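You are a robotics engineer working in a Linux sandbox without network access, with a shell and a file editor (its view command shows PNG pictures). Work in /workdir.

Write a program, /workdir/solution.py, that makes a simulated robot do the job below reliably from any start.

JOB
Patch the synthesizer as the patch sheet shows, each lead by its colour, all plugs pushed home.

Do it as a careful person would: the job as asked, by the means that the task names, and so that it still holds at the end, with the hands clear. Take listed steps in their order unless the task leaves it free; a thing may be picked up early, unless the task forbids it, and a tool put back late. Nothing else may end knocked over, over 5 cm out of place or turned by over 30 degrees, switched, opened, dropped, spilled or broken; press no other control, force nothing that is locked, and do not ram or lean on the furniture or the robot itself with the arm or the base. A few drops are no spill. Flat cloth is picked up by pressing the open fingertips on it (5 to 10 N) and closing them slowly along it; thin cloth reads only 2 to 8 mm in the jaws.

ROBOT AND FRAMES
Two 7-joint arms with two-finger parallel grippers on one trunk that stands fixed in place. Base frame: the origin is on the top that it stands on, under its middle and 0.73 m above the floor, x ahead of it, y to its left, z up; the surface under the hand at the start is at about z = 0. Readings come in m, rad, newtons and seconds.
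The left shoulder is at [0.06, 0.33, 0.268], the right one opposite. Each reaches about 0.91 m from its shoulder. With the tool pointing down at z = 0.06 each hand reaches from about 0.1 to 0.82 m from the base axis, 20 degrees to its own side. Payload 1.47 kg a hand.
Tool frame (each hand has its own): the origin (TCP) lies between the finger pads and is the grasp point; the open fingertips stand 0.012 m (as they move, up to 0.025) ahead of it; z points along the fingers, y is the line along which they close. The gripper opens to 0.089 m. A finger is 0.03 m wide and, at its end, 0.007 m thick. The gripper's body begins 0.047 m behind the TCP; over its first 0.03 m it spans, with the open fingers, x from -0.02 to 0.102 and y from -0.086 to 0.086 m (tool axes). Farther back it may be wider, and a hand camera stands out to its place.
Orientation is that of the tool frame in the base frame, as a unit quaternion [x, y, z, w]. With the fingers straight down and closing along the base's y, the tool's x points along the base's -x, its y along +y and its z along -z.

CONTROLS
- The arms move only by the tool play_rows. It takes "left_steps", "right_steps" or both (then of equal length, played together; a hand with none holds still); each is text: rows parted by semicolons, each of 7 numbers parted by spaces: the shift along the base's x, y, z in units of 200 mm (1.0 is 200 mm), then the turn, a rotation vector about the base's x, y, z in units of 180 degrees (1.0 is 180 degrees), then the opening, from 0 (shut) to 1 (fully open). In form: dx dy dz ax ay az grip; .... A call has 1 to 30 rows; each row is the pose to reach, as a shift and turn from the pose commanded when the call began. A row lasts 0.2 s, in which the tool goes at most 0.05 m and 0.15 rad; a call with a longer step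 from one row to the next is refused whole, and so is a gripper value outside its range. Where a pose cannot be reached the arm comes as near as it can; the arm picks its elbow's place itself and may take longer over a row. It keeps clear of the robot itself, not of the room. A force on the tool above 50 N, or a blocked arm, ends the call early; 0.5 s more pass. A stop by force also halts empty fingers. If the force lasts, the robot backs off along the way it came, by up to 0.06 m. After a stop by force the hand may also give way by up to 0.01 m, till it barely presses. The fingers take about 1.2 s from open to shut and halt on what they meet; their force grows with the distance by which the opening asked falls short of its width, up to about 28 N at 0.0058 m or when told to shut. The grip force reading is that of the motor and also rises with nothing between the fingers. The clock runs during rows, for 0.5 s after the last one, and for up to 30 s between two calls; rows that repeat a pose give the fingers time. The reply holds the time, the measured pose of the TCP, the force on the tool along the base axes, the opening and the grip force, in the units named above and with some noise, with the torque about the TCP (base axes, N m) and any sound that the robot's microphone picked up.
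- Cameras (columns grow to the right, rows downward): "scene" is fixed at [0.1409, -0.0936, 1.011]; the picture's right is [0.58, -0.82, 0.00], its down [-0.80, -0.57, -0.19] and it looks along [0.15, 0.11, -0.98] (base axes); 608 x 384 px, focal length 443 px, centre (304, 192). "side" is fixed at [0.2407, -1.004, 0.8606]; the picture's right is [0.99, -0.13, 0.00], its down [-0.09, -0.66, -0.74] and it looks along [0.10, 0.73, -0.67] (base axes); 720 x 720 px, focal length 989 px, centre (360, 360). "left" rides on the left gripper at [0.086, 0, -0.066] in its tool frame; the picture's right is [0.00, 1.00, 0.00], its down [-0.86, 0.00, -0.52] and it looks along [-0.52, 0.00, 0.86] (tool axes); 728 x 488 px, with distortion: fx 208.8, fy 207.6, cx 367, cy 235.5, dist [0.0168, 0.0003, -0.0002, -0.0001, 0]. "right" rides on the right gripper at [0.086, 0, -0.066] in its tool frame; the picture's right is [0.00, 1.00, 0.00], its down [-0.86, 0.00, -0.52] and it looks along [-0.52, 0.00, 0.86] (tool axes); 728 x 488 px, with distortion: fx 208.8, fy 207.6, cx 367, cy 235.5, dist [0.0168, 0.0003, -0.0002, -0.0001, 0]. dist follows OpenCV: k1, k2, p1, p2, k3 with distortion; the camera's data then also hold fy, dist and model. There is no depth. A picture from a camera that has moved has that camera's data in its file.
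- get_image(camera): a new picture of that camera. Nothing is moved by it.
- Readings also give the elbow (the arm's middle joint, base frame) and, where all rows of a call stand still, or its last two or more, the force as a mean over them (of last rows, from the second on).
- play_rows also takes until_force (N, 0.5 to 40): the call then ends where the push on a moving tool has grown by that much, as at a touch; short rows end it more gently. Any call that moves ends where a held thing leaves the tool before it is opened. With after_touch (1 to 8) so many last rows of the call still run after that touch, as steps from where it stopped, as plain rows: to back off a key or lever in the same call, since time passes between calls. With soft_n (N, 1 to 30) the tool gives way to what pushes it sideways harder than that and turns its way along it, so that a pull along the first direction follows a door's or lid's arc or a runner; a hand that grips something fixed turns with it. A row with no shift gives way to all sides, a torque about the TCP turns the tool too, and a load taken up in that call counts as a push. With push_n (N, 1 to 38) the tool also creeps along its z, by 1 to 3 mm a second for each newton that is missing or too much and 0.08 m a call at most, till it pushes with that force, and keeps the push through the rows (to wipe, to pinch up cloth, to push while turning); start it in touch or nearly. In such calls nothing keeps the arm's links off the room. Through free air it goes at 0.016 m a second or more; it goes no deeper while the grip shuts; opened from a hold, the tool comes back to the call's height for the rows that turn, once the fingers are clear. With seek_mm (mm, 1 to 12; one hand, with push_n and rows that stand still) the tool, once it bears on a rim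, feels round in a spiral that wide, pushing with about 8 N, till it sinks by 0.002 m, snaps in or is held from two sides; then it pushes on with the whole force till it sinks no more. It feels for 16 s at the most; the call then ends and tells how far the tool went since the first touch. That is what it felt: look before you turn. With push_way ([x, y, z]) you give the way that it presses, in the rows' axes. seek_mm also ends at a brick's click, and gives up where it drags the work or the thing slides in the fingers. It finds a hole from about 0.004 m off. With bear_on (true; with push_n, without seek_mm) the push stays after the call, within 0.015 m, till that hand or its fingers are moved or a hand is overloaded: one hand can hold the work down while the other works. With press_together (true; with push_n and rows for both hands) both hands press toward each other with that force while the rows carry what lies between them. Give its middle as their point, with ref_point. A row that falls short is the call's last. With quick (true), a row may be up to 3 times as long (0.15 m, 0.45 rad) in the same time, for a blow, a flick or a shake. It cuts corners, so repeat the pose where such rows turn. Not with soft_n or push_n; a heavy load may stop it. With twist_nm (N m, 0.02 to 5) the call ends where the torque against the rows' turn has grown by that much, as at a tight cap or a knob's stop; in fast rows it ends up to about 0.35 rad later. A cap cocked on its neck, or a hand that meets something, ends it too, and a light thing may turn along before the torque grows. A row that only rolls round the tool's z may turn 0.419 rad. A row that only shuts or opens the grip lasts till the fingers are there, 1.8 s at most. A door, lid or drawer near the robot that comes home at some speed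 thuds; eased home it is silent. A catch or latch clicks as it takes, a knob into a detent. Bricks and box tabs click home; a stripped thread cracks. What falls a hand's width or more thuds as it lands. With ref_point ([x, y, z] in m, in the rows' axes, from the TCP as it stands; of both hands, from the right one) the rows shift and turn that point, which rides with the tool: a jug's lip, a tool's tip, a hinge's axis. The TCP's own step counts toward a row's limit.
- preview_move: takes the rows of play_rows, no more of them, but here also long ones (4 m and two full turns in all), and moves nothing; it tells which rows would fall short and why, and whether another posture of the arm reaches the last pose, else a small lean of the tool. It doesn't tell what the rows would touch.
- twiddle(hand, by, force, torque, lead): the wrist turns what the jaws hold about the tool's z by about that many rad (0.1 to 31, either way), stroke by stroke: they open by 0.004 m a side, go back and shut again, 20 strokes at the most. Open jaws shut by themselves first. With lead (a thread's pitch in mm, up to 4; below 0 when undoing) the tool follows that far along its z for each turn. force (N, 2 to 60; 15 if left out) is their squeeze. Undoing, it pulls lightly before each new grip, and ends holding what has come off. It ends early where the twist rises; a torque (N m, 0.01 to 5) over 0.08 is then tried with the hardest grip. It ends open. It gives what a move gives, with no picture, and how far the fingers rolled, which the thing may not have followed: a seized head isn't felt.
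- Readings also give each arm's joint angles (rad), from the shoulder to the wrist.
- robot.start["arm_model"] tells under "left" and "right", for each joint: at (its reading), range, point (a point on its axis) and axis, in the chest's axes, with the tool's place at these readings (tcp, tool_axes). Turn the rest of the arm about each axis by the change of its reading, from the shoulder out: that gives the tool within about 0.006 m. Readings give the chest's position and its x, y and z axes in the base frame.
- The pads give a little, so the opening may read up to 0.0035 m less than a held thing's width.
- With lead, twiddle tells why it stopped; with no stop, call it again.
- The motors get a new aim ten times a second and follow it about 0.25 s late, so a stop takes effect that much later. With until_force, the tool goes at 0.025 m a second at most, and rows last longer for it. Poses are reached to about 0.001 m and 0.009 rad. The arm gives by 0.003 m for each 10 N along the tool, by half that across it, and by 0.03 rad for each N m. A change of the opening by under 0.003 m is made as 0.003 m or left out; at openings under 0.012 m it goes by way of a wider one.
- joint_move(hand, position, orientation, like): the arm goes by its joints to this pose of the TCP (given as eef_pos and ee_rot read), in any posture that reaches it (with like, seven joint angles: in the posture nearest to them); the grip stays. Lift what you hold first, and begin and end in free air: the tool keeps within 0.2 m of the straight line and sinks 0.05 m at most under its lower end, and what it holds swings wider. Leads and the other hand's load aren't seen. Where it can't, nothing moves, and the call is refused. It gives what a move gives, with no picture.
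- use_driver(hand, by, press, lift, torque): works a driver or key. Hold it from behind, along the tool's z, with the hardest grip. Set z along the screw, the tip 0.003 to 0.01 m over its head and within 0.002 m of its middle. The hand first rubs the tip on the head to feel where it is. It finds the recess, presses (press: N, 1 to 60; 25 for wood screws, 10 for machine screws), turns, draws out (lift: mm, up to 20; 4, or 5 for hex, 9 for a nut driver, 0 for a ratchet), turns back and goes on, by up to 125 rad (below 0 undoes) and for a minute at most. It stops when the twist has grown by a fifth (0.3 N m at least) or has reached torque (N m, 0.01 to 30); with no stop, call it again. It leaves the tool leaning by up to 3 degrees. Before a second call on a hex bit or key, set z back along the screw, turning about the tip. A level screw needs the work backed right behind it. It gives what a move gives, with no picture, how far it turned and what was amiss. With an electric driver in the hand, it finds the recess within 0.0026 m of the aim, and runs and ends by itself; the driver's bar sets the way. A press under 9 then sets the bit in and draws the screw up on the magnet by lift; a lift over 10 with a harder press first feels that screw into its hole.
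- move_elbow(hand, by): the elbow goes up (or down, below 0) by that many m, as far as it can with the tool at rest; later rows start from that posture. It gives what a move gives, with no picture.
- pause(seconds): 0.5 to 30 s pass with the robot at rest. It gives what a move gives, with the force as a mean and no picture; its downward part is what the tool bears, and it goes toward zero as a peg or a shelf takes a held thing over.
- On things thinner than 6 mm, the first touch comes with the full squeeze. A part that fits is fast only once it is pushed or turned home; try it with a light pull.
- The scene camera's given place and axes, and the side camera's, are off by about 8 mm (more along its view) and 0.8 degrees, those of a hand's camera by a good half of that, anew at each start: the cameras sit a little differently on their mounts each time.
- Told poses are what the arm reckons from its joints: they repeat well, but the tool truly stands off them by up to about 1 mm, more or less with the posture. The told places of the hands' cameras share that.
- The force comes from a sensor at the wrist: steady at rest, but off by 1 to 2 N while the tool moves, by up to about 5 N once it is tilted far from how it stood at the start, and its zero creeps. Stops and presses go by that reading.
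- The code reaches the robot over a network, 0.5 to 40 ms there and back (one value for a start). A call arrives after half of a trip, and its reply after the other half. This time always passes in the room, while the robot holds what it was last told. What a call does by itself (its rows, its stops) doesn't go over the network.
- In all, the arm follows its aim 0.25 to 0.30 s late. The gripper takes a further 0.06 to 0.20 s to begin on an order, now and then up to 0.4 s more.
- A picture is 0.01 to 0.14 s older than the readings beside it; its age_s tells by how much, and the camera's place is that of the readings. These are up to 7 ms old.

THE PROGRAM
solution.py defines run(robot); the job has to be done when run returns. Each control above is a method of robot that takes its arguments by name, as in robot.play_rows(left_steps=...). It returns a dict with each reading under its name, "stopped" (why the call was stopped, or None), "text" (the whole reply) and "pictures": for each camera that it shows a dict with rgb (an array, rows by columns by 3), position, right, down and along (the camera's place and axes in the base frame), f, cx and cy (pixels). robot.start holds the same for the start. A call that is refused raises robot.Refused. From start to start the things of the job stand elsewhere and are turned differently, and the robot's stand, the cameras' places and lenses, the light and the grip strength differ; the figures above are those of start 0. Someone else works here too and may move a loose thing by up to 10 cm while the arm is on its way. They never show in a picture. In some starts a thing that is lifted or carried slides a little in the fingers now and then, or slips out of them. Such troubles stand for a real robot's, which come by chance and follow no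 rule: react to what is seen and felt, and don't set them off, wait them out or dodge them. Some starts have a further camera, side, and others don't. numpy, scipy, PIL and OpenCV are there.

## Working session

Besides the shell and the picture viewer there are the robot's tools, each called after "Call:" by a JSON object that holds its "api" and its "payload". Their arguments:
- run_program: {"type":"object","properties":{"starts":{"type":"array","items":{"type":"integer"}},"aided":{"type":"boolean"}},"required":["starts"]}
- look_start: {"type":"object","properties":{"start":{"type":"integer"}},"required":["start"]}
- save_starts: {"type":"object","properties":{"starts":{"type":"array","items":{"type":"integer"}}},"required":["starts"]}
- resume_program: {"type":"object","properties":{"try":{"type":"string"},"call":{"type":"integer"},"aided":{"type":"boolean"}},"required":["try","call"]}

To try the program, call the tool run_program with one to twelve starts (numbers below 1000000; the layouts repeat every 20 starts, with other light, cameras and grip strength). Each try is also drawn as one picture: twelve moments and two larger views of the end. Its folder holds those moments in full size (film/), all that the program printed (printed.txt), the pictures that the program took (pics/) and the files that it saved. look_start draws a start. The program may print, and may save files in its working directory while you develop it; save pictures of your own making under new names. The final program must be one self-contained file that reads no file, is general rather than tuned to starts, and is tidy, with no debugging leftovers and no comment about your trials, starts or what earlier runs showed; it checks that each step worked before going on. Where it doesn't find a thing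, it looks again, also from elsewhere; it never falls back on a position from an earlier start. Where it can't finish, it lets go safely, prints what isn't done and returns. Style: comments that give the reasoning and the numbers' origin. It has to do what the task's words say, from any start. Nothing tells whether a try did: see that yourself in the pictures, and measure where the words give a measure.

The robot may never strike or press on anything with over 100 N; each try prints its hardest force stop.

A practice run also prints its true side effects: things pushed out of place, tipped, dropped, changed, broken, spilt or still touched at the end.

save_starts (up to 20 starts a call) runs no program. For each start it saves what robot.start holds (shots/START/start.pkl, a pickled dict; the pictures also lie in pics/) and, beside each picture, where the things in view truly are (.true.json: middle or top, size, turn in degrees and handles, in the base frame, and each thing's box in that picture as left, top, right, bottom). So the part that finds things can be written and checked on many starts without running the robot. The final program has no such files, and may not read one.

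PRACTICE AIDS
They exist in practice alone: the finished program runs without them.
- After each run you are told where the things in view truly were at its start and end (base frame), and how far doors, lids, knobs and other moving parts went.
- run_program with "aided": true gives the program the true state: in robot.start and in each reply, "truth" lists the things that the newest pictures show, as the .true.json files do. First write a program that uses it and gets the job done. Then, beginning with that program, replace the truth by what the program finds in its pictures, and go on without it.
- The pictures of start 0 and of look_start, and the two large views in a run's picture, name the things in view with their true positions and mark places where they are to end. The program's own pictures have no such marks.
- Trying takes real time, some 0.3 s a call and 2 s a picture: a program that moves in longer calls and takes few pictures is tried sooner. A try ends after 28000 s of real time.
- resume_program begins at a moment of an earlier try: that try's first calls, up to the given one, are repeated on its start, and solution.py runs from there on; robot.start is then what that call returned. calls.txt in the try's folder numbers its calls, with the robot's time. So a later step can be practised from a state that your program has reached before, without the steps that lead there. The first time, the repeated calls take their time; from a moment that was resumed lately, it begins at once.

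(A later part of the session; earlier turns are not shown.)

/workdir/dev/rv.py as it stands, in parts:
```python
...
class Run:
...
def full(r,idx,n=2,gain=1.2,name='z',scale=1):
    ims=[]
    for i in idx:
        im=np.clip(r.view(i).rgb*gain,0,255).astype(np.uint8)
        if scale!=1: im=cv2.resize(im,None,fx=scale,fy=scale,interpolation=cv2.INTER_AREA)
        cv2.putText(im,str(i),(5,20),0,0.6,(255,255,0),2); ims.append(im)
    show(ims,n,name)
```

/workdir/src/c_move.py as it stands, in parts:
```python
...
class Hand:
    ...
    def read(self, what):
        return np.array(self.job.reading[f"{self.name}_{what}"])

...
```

```bash
cd /workdir && ./lg 013 250 | grep -v -E "plug_in|^\[ *[0-9]+\] (find_loose|choose|take|bring)" | head -120
```

```text
[   1] calibrate
[   8]   SYNTH MOVED 5 [-0.0016 -0.0015  0.    ] 0.004227968394757694
[  11]   SYNTH MOVED 6 [-0.0023  0.0013  0.    ] -0.008292110364447568
[  13]   SYNTH MOVED 7 [0.0037 0.0044 0.    ] -0.007289704941196505
[  14]   SYNTH MOVED 8 [-0.0033 -0.0006  0.    ] 0.012378727651868747
[  14]   <- calibrate 12.6s (array([ 0.3706, -0.023 ,  0.    ]), np.float64(0.003015652523162902), [(array([ 0.0012,  0.0033, -0.0042,  0.001 , -0.0028,  0.0048]), array([0.8832, 1.0321, 1.1126], dtype=float32)), (array([-0.0035, -0.0007,  0.0098, -0
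[  14] find_patch
[  15]   <- find_patch 1.4s (array([ 0.5576, -0.0462,  0.    ]), {'red': [('OUT', 3), ('IN', 0)], 'yellow': [('OUT', 1), ('IN', 5)], 'green': [('OUT', 5), ('IN', 3)], 'blue': [('OUT', 0), ('IN', 2)]})
[  15] survey
[  26]   <- survey 11.0s {'green': ['c[0.2756 0.2649 0.0145] ax[-1.    -0.012 -0.012]', 'c[0.2755 0.3088 0.0144] ax[-1.    -0.011 -0.013]'], 'blue': ['c[0.2751 0.214  0.0154] ax[-1.    -0.01   0.002]'], 'red': ['c[ 0.2756 -0.3114  0.015 ] ax[-1.     
[  26] SNAP 0 clock 54.3
[  36]   <- find_loose 9.4s ['c[ 0.2759 -0.3551  0.0165] ax[-1.     0.001 -0.   ]', 'c[ 0.2758 -0.3116  0.0165] ax[-1.    -0.002 -0.   ]']
[  36]      TRUTH [('r', [0.274, -0.311, 0.017], -90.0, 90), ('r', [0.274, -0.355, 0.017], -90.0, 90)]
[  36]   <- choose_direct 0.6s ('right c[ 0.2758 -0.3116  0.0165] ax[-1.    -0.002 -0.   ] open 0.030 cost 1.09 held [-0.0103 -0.      0.0211] [0.5  0.   0.87] q [-0.55  0.62  0.6   2.15 -0.2   1.54 -2.86]', ('OUT', 3))
[  42]   <- take 5.5s c[ 0.2744 -0.3109  0.0165] ax[-1.     0.004 -0.   ]
[  42]      TRUTH [('r', [0.274, -0.311, 0.017], -90.0, 90), ('r', [0.274, -0.355, 0.017], -90.0, 90)]
[  42] insert red ('OUT', 3)
[  51]   <- bring 8.6s -10
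[  52]   probe c[ 0.3649 -0.0481  0.1105] ax[-0.002  0.001 -1.   ] [('r', [0.364, -0.048, 0.11], -99.0, 1), ('r', [0.32, -0.309, 0.017], -29.0, 82)]
[  57]   NOTE t103 ['the right tool went since the first touch: [-0.0012, 0.0006, -0.0207]', 'heard: snap', 'stopped in row 5 (right hand): it sank and bears again, or is held from two sides; the commanded pose is now the measured one']
[  57]   probe c[ 0.3662 -0.0483  0.0763] ax[ 0.1   -0.017 -0.995] [('r', [0.365, -0.048, 0.076], -99.0, 0), ('r', [0.319, -0.308, 0.017], -30.0, 82)]
[  58] leave red
[  62]      TRUTH [('r', [0.365, -0.048, 0.076], -99.0, 0), ('r', [0.319, -0.308, 0.017], -30.0, 82)]
[  62]      TRUTH [('r', [0.365, -0.048, 0.076], -99.0, 0), ('r', [0.319, -0.308, 0.017], -30.0, 82)]
[  62] SNAP 1 clock 116.5
[  69]   <- find_loose 6.9s ['c[ 0.3205 -0.308   0.0181] ax[-0.57  -0.808 -0.151]']
[  69]      TRUTH [('r', [0.365, -0.048, 0.076], -99.0, 0), ('r', [0.319, -0.308, 0.017], -30.0, 82)]
[  69]   <- choose_grip 0.1s right c[ 0.3205 -0.308   0.0181] ax[-0.57  -0.808 -0.151] open 0.030 cost 0.65 held [0.0047 0.     0.0199] [-0.91 -0.    0.42] q [ 0.2  -0.08 -0.    2.74 -0.22  0.75 -0.6 ]
[  76]   <- take 6.2s c[ 0.3224 -0.3052  0.0181] ax[-0.587 -0.795 -0.152]
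[  76]      TRUTH [('r', [0.365, -0.048, 0.076], -99.0, 0), ('r', [0.32, -0.308, 0.017], -31.0, 82)]
[  76] regrip red
[  84]   probe c[ 0.3527 -0.1008  0.2442] ax[-0.804  0.248 -0.541] [('r', [0.365, -0.048, 0.076], -99.0, 0), ('r', [0.349, -0.099, 0.242], -51.0, 58)]
[ 108] insert red ('IN', 0)
[ 116]   <- bring 8.1s -110
[ 117]   probe c[0.3096 0.1013 0.1111] ax[ 0.002 -0.    -1.   ] [('r', [0.365, -0.048, 0.076], -99.0, 0), ('r', [0.309, 0.101, 0.106], 10.0, 0)]
[ 123]   NOTE t202 ['the right tool went since the first touch: [0.0002, 0.0005, -0.0186]', 'heard: snap', 'stopped in row 5 (right hand): it sank and bears again, or is held from two sides; the commanded pose is now the measured one']
[ 124]   probe c[0.3103 0.1032 0.0804] ax[ 0.006  0.012 -1.   ] [('r', [0.365, -0.048, 0.076], -99.0, 0), ('r', [0.31, 0.102, 0.076], 11.0, 0)]
[ 125] leave red
[ 133] PRINT A cord has caught on the hand.
[ 140]      TRUTH [('r', [0.365, -0.048, 0.076], -99.0, 0), ('r', [0.31, 0.102, 0.076], 10.0, 1)]
[ 140]      TRUTH [('r', [0.365, -0.048, 0.076], -99.0, 0), ('r', [0.31, 0.102, 0.076], 10.0, 1)]
[ 140] SNAP 2 clock 221.3
[ 148]   <- find_loose 7.5s ['c[0.2758 0.2647 0.0165] ax[-1.    -0.013  0.   ]', 'c[0.2758 0.3084 0.0165] ax[-1.    -0.018  0.   ]']
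[ 148]      TRUTH [('g', [0.273, 0.309, 0.017], -90.0, 90), ('g', [0.273, 0.265, 0.017], -90.0, 90)]
[ 149]   <- choose_direct 1.3s ('left c[0.2758 0.2647 0.0165] ax[-1.    -0.013  0.   ] open 0.030 cost 1.61 held [-0.0084 -0.      0.025 ] [0.71 0.   0.71] q [-0.11  0.3   0.3   2.36  0.02  1.27 -2.9 ]', ('IN', 3))
[ 155]   <- take 5.9s c[0.2749 0.266  0.0166] ax[-1.    -0.003  0.   ]
[ 155]      TRUTH [('g', [0.273, 0.309, 0.017], -90.0, 90), ('g', [0.273, 0.266, 0.017], -90.0, 90)]
[ 155] insert green ('IN', 3)
[ 169]   <- bring 13.2s -10
[ 171]   probe c[ 0.3093 -0.0475  0.1096] ax[ 0.001  0.005 -1.   ] [('g', [0.27, 0.256, 0.018], -154.0, 81), ('g', [0.31, -0.047, 0.108], -105.0, 1)]
[ 178]   NOTE t263 ['the left tool went since the first touch: [-0.0013, 0.0, -0.0227]', 'heard: snap', 'stopped in row 5 (left hand): it sank and bears again, or is held from two sides; the commanded pose is now the measured one']
[ 179]   probe c[ 0.3109 -0.0482  0.0764] ax[ 0.15  -0.019 -0.989] [('g', [0.27, 0.254, 0.018], -153.0, 81), ('g', [0.309, -0.048, 0.076], -106.0, 0)]
[ 180] leave green
[ 185]      TRUTH [('g', [0.27, 0.254, 0.018], -153.0, 81), ('g', [0.309, -0.048, 0.076], -106.0, 0)]
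[ 185]      TRUTH [('g', [0.27, 0.254, 0.018], -153.0, 81), ('g', [0.309, -0.048, 0.076], -106.0, 0)]
[ 185] SNAP 3 clock 276.8
[ 195]   <- find_loose 10.2s ['c[0.2711 0.2522 0.0184] ax[-0.436  0.882 -0.179]']
[ 195]      TRUTH [('g', [0.27, 0.254, 0.018], -153.0, 81), ('g', [0.309, -0.048, 0.076], -106.0, 0)]
[ 195]   <- choose_grip 0.1s left c[0.2711 0.2522 0.0184] ax[-0.436  0.882 -0.179] open 0.030 cost 1.62 held [-0.0043 -0.      0.0187] [ 0.9  -0.    0.43] q [ 0.48 -0.22 -0.    2.89 -0.24  0.7   2.55]
[ 204]   <- take 8.8s c[0.2722 0.2516 0.0183] ax[-0.334  0.924 -0.188]
[ 204]      TRUTH [('g', [0.271, 0.255, 0.019], -158.0, 80), ('g', [0.309, -0.048, 0.076], -106.0, 0)]
[ 204] regrip green
[ 217]   probe c[ 0.2931 -0.1061  0.2783] ax[ 0.4   -0.402 -0.824] [('g', [0.295, -0.107, 0.276], 111.0, 35), ('g', [0.309, -0.048, 0.076], -106.0, 0)]
[ 240] insert green ('OUT', 5)
[ 248]   <- bring 7.9s 150
[ 250]   probe c[ 0.3653 -0.1483  0.1101] ax[ 0.     0.001 -1.   ] [('g', [0.364, -0.148, 0.107], 76.0, 0), ('g', [0.309, -0.048, 0.076], -106.0, 0)]
[ 255]   NOTE t356 ['the left tool went since the first touch: [0.0004, -0.0007, -0.0078]', 'stopped in row 5 (left hand): it sank and bears again, or is held from two sides; the commanded pose is now the measured one']
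[ 256]   probe c[ 0.3657 -0.1489  0.089 ] ax[-0.007  0.014 -1.   ] [('g', [0.365, -0.148, 0.086], 75.0, 1), ('g', [0.309, -0.048, 0.076], -106.0, 0)]
[ 257] push_home ('OUT', 5)
[ 267]   NOTE t365 ['heard: snap']
[ 270] leave green
[ 279]      TRUTH [('g', [0.365, -0.148, 0.076], 75.0, 0), ('g', [0.309, -0.048, 0.076], -106.0, 0)]
[ 279]      TRUTH [('g', [0.365, -0.148, 0.076], 75.0, 0), ('g', [0.309, -0.048, 0.076], -106.0, 0)]
[ 279] SNAP 4 clock 378.2
[ 287]   <- find_loose 8.0s ['c[0.2759 0.1702 0.0165] ax[-1.     0.004 -0.   ]', 'c[0.2757 0.2116 0.0165] ax[-1.    -0.004 -0.   ]']
[ 287]      TRUTH [('b', [0.273, 0.212, 0.017], -90.0, 90), ('b', [0.273, 0.17, 0.017], -90.0, 90)]
[ 290]   <- choose_direct 2.8s ('left c[0.2757 0.2116 0.0165] ax[-1.    -0.004 -0.   ] open 0.023 cost 1.12 held [-0.0083 -0.      0.0235] [0.64 0.   0.77] q [-0.02  0.41  0.3   2.25  0.12  1.34 -2.91]', ('IN', 2))
[ 298]   <- take 7.5s c[0.2751 0.212  0.0165] ax[-1.    -0.012  0.   ]
[ 298]      TRUTH [('b', [0.273, 0.212, 0.017], -89.0, 90), ('b', [0.273, 0.17, 0.017], -90.0, 90)]
[ 298] insert blue ('IN', 2)
[ 308]   <- bring 10.6s 0
[ 310]   probe c[0.3097 0.0021 0.1105] ax[-0.001 -0.    -1.   ] [('b', [0.31, 0.002, 0.109], -90.0, 1), ('b', [0.24, 0.151, 0.017], 69.0, 81)]
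[ 317]   NOTE t421 ['the left tool went since the first touch: [-0.0015, -0.0001, -0.0217]', 'heard: snap', 'stopped in row 5 (left hand): it sank and bears again, or is held from two sides; the commanded pose is now the measured one']
[ 318]   probe c[0.3102 0.0019 0.0767] ax[ 0.113  0.001 -0.994] [('b', [0.309, 0.002, 0.076], -90.0, 0), ('b', [0.24, 0.151, 0.017], 69.0, 81)]
[ 319] leave blue
[ 324]      TRUTH [('b', [0.309, 0.002, 0.076], -90.0, 0), ('b', [0.24, 0.151, 0.017], 69.0, 81)]
[ 324]      TRUTH [('b', [0.309, 0.002, 0.076], -90.0, 0), ('b', [0.24, 0.151, 0.017], 69.0, 81)]
[ 324] SNAP 5 clock 434.9
[ 334]   <- find_loose 9.4s ['c[0.2431 0.1512 0.0186] ax[-0.977  0.115 -0.181]']
[ 334]      TRUTH [('b', [0.309, 0.002, 0.076], -90.0, 0), ('b', [0.24, 0.151, 0.017], 69.0, 81)]
[ 334]   <- choose_grip 0.1s left c[0.2431 0.1512 0.0186] ax[-0.977  0.115 -0.181] open 0.030 cost 1.32 held [-0.0003  0.      0.0161] [-0.98  0.    0.21] q [ 0.76 -0.23 -0.    2.95 -0.02  0.46  0.52]
[ 338]   <- take TROUBLE the blue plug is not where it was [('y', [0.274, -0.216, 0.017], -90.0, 90), ('y', [0.274, -0.26, 0.017], -90.0, 90), ('g', [0.365, -0.148, 0.076], 75.0, 0), ('g', [0.309, -0.048, 0.076], -106.0, 0), ('r', [0.365, -0.048, 0.0
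[ 338] PRINT The blue lead: the blue plug is not where it was.
[ 338] let_go blue
[ 339] let_go blue
[ 339] SNAP 6 clock 463.2
[ 347]   <- find_loose 8.2s ['c[0.2427 0.1507 0.0183] ax[-0.977  0.121 -0.175]']
[ 348]      TRUTH [('b', [0.309, 0.002, 0.076], -90.0, 0), ('b', [0.24, 0.151, 0.017], 69.0, 81)]
[ 348]   <- choose_grip 0.1s left c[0.2427 0.1507 0.0183] ax[-0.977  0.121 -0.175] open 0.030 cost 1.17 held [-0.0003  0.      0.0163] [-0.98  0.    0.21] q [ 0.76 -0.23 -0.    2.94 -0.01  0.47  0.51]
[ 348]   <- take TROUBLE the left arm has no clear way [('y', [0.274, -0.216, 0.017], -90.0, 90), ('y', [0.274, -0.26, 0.017], -90.0, 90), ('g', [0.365, -0.148, 0.076], 75.0, 0), ('g', [0.309, -0.048, 0.076], -106.0, 0), ('r', [0.365, -0.048, 0.076],
[ 348] PRINT The blue lead: the left arm has no clear way.
[ 348] let_go blue
[ 348] let_go blue
[ 348] SNAP 7 clock 477.6
[ 357]   <- find_loose 9.3s ['c[0.2432 0.1508 0.0175] ax[-0.977  0.123 -0.172]']
[ 357]      TRUTH [('b', [0.309, 0.002, 0.076], -90.0, 0), ('b', [0.24, 0.151, 0.017], 69.0, 81)]
[ 357]   <- choose_grip 0.1s left c[0.2432 0.1508 0.0175] ax[-0.977  0.123 -0.172] open 0.030 cost 1.33 held [-0.0002  0.      0.0172] [-0.98  0.    0.21] q [ 0.75 -0.22 -0.    2.94 -0.01  0.47  0.5 ]
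[ 361]   <- take TROUBLE the blue plug is not where it was [('y', [0.274, -0.216, 0.017], -90.0, 90), ('y', [0.274, -0.26, 0.017], -90.0, 90), ('g', [0.365, -0.148, 0.076], 75.0, 0), ('g', [0.309, -0.048, 0.076], -106.0, 0), ('r', [0.365, -0.048, 0.0
[ 361] PRINT The blue lead: the blue plug is not where it was.
[ 361] let_go blue
[ 362] let_go blue
[ 362] SNAP 8 clock 503.9
[ 370]   <- find_loose 8.7s ['c[0.2426 0.1507 0.0179] ax[-0.977  0.115 -0.18 ]']
[ 370]      TRUTH [('b', [0.309, 0.002, 0.076], -90.0, 0), ('b', [0.24, 0.151, 0.017], 69.0, 81)]
[ 371]   <- choose_grip 0.1s left c[0.2426 0.1507 0.0179] ax[-0.977  0.115 -0.18 ] open 0.030 cost 1.16 held [-0.0003  0.      0.0166] [-0.98  0.    0.21] q [ 0.76 -0.23 -0.    2.95 -0.02  0.46  0.52]
[ 373]   <- take TROUBLE the blue plug is not where it was [('y', [0.274, -0.216, 0.017], -90.0, 90), ('y', [0.274, -0.26, 0.017], -90.0, 90), ('g', [0.365, -0.148, 0.076], 75.0, 0), ('g', [0.309, -0.048, 0.076], -106.0, 0), ('r', [0.365, -0.048, 0.0
[ 373] PRINT The blue lead: the blue plug is not where it was.
[ 373] let_go blue
[ 374] let_go blue
[ 374] SNAP 9 clock 531.5
```

View /workdir/runs/013_start0/film.png

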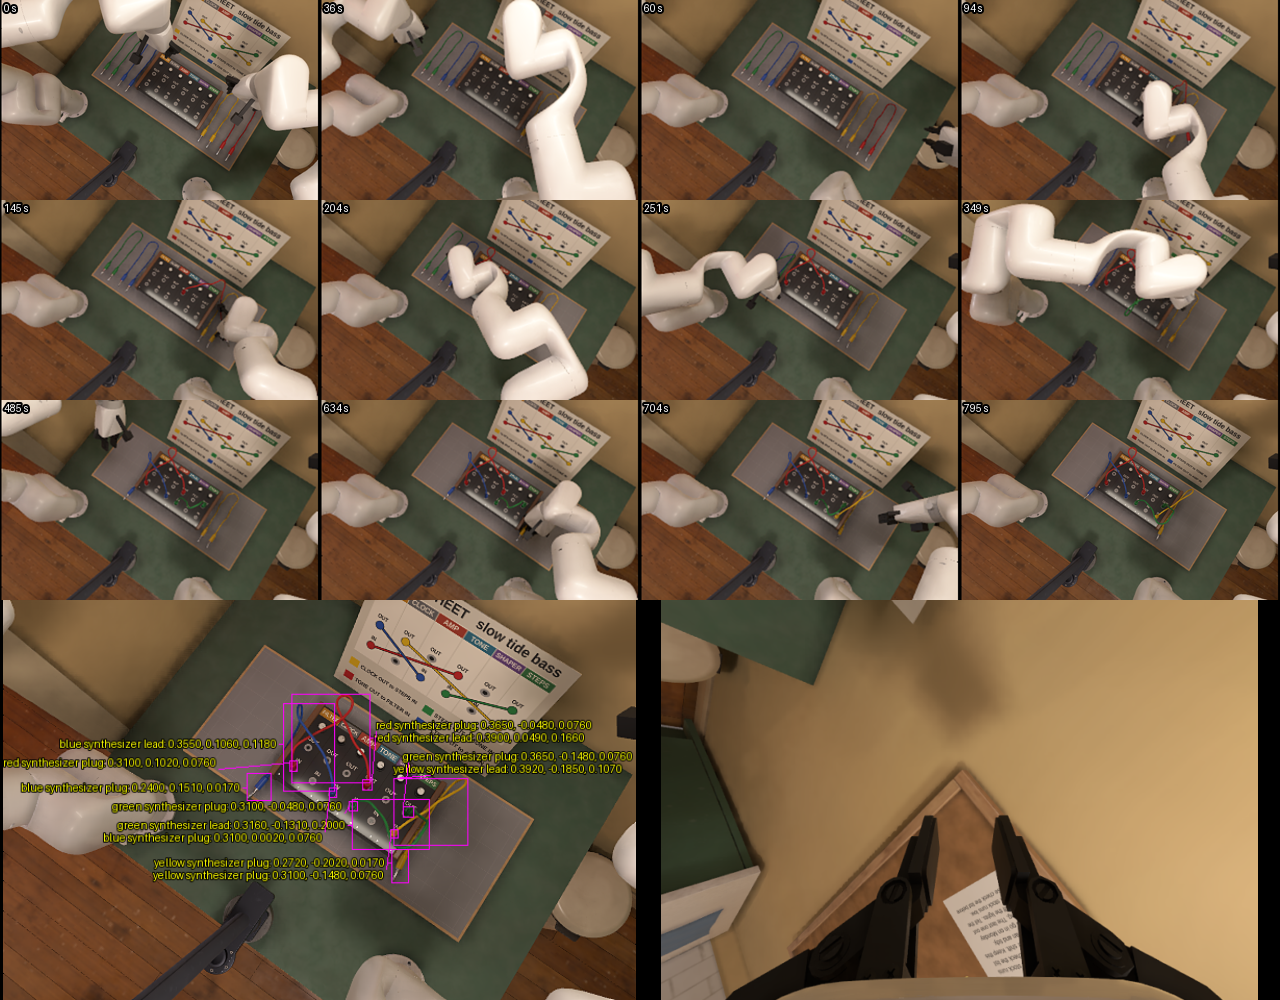

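```bash
cd /workdir && awk '/SNAP 5/,/SNAP 6/' runs/013_start0/log.txt | grep -E "fit_plug|view" | cut -c1-200 | tail -4; ./lg 013 250 | grep -A14 "SNAP 1[23] " | grep -v -E "plug_in|^\[ *[0-9]+\] (find_loose|choose|take|bring)" | head -30; awk '/SNAP 13/,/SNAP 14/' runs/013_start0/log.txt | grep -E "view" | cut -c1-200 | tail -4;  awk '/leave red/,/SNAP 2/' runs/013_start0/log.txt | tail -12 | cut -c1-220
```

```text
[ 333]     view 51 left [0.475 0.281 0.331]
[ 334]   <- fit_plug 0.1s ([49, 50, 51], 'blue', 'c[0.2431 0.1512 0.0186] ax[-0.977  0.115 -0.181]', [[1.0, 0.97], [1.0, 1.0], [1.0, 0.99]])
[ 338]     view 52 left [0.336 0.125 0.135]
[ 338]   <- fit_plug 0.0s ([52], 'blue', 'c[0.2415 0.15   0.0186] ax[-0.98   0.086 -0.181]', [[0.25, 0.94]])
[ 412] SNAP 12 clock 601.1
[ 419]   <- find_loose 7.6s ['c[ 0.2761 -0.217   0.0165] ax[-1.    -0.007  0.   ]', 'c[ 0.2761 -0.2612  0.0165] ax[-1.    -0.004 -0.   ]']
[ 420]      TRUTH [('y', [0.274, -0.216, 0.017], -90.0, 90), ('y', [0.274, -0.26, 0.017], -90.0, 90)]
[ 424]   <- choose_direct 4.4s ('right c[ 0.2761 -0.2612  0.0165] ax[-1.    -0.004 -0.   ] open 0.030 cost 0.70 held [-0.0093  0.      0.0226] [0.57 0.   0.82] q [-0.44  0.54  0.6   2.21 -0.1   1.43 -2.83]', ('IN', 5))
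[ 437]   <- take 12.5s c[ 0.2747 -0.2598  0.0165] ax[-1.     0.002 -0.   ]
[ 437]      TRUTH [('y', [0.274, -0.216, 0.017], -90.0, 90), ('y', [0.274, -0.259, 0.017], -90.0, 90)]
[ 437] insert yellow ('IN', 5)
[ 446]   <- bring 9.8s -30
[ 448]   probe c[ 0.3104 -0.1487  0.1109] ax[ 0.001 -0.003 -1.   ] [('y', [0.272, -0.202, 0.017], -169.0, 82), ('y', [0.31, -0.149, 0.11], -120.0, 1)]
[ 455]   NOTE t645 ['the right tool went since the first touch: [-0.0016, 0.0011, -0.0202]', 'heard: snap', 'stopped in row 5 (right hand): it sank and bears again, or is held from two sides; the commanded pose is now the measured one']
--
[ 464] SNAP 13 clock 658.3
[ 478]   <- find_loose 14.1s ['c[ 0.2753 -0.2019  0.0175] ax[-0.97  -0.142 -0.198]']
[ 479]      TRUTH [('y', [0.272, -0.202, 0.017], -138.0, 82), ('y', [0.31, -0.148, 0.076], -121.0, 0)]
[ 479]   <- choose_grip 0.0s None
[ 479]   <- choose_grip 0.0s None
[ 479] PRINT The yellow lead: its plug lies where no grip has room.
[ 479] let_go yellow
[ 479] let_go yellow
[ 479] SNAP 14 clock 678.6
[ 468]     view 82 right [ 0.23  -0.256  0.269]
[ 471]     view 83 right [ 0.209 -0.092  0.231]
[ 477]     view 84 right [ 0.292 -0.442  0.238]
[ 128]     play_ r #124 t205 [0.3101, 0.1025, 0.1151] q [ 1.    0.24  0.04  2.09 -0.02  0.8  -0.17]  F [-0.5, -0.2, 0.0] w 0.0359  
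[ 128]     view 27 right [0.334 0.18  0.174]
[ 130]     play_ r #125 t206 [0.3122, 0.1099, 0.1172] q [ 1.01  0.26  0.04  2.06 -0.02  0.82 -0.16]  F [-1.3, -1.1, -1.0] w 0.0356 2.5 ['stopped in row 3 (right hand): TOUCH']
[ 133]     play_ r #126 t208 [0.3115, 0.1086, 0.1502] q [ 1.    0.2   0.05  2.03 -0.01  0.9  -0.16]  F [-0.8, -0.8, -1.2] w 0.0356 2.5 ['stopped in row 5 (right hand): TOUCH']
[ 133] PRINT A cord has caught on the hand.
[ 134]     play_ r #127 t210 [0.3126, 0.1092, 0.132] q [ 1.    0.23  0.05  2.05 -0.02  0.86 -0.16]  F [0.0, -0.3, 0.3] w 0.0359 6 
[ 136]     play_ r #128 t211 [0.3126, 0.1092, 0.132] q [ 1.    0.23  0.05  2.05 -0.02  0.86 -0.16]  F [-0.4, -0.1, 0.0] w 0.0599  
[ 138]     play_ r #129 t214 [0.2922, 0.0529, 0.1442] q [ 0.97  0.03  0.05  2.26 -0.    0.84 -0.2 ]  F [0.2, 0.2, 0.1] w 0.0599 2.5 
[ 140]     play_ r #130 t221 [0.2922, 0.0527, 0.3006] q [ 0.95 -0.12  0.07  1.96  0.01  1.29 -0.2 ]  F [0.1, 0.1, 0.0] w 0.0599 2.5 
[ 140]      TRUTH [('r', [0.365, -0.048, 0.076], -99.0, 0), ('r', [0.31, 0.102, 0.076], 10.0, 1)]
[ 140]      TRUTH [('r', [0.365, -0.048, 0.076], -99.0, 0), ('r', [0.31, 0.102, 0.076], 10.0, 1)]
[ 140] SNAP 2 clock 221.3
```

```bash
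cd /workdir && cat > /tmp/a.py <<'E'
exec(open('/workdir/dev/rv.py').read())
r=Run('013')
n=len(r.V)
full(r,[27,52,82,n-4,n-2,n-1],gain=1.6)
E
python3 /tmp/a.py
```

```text
(no output)
```

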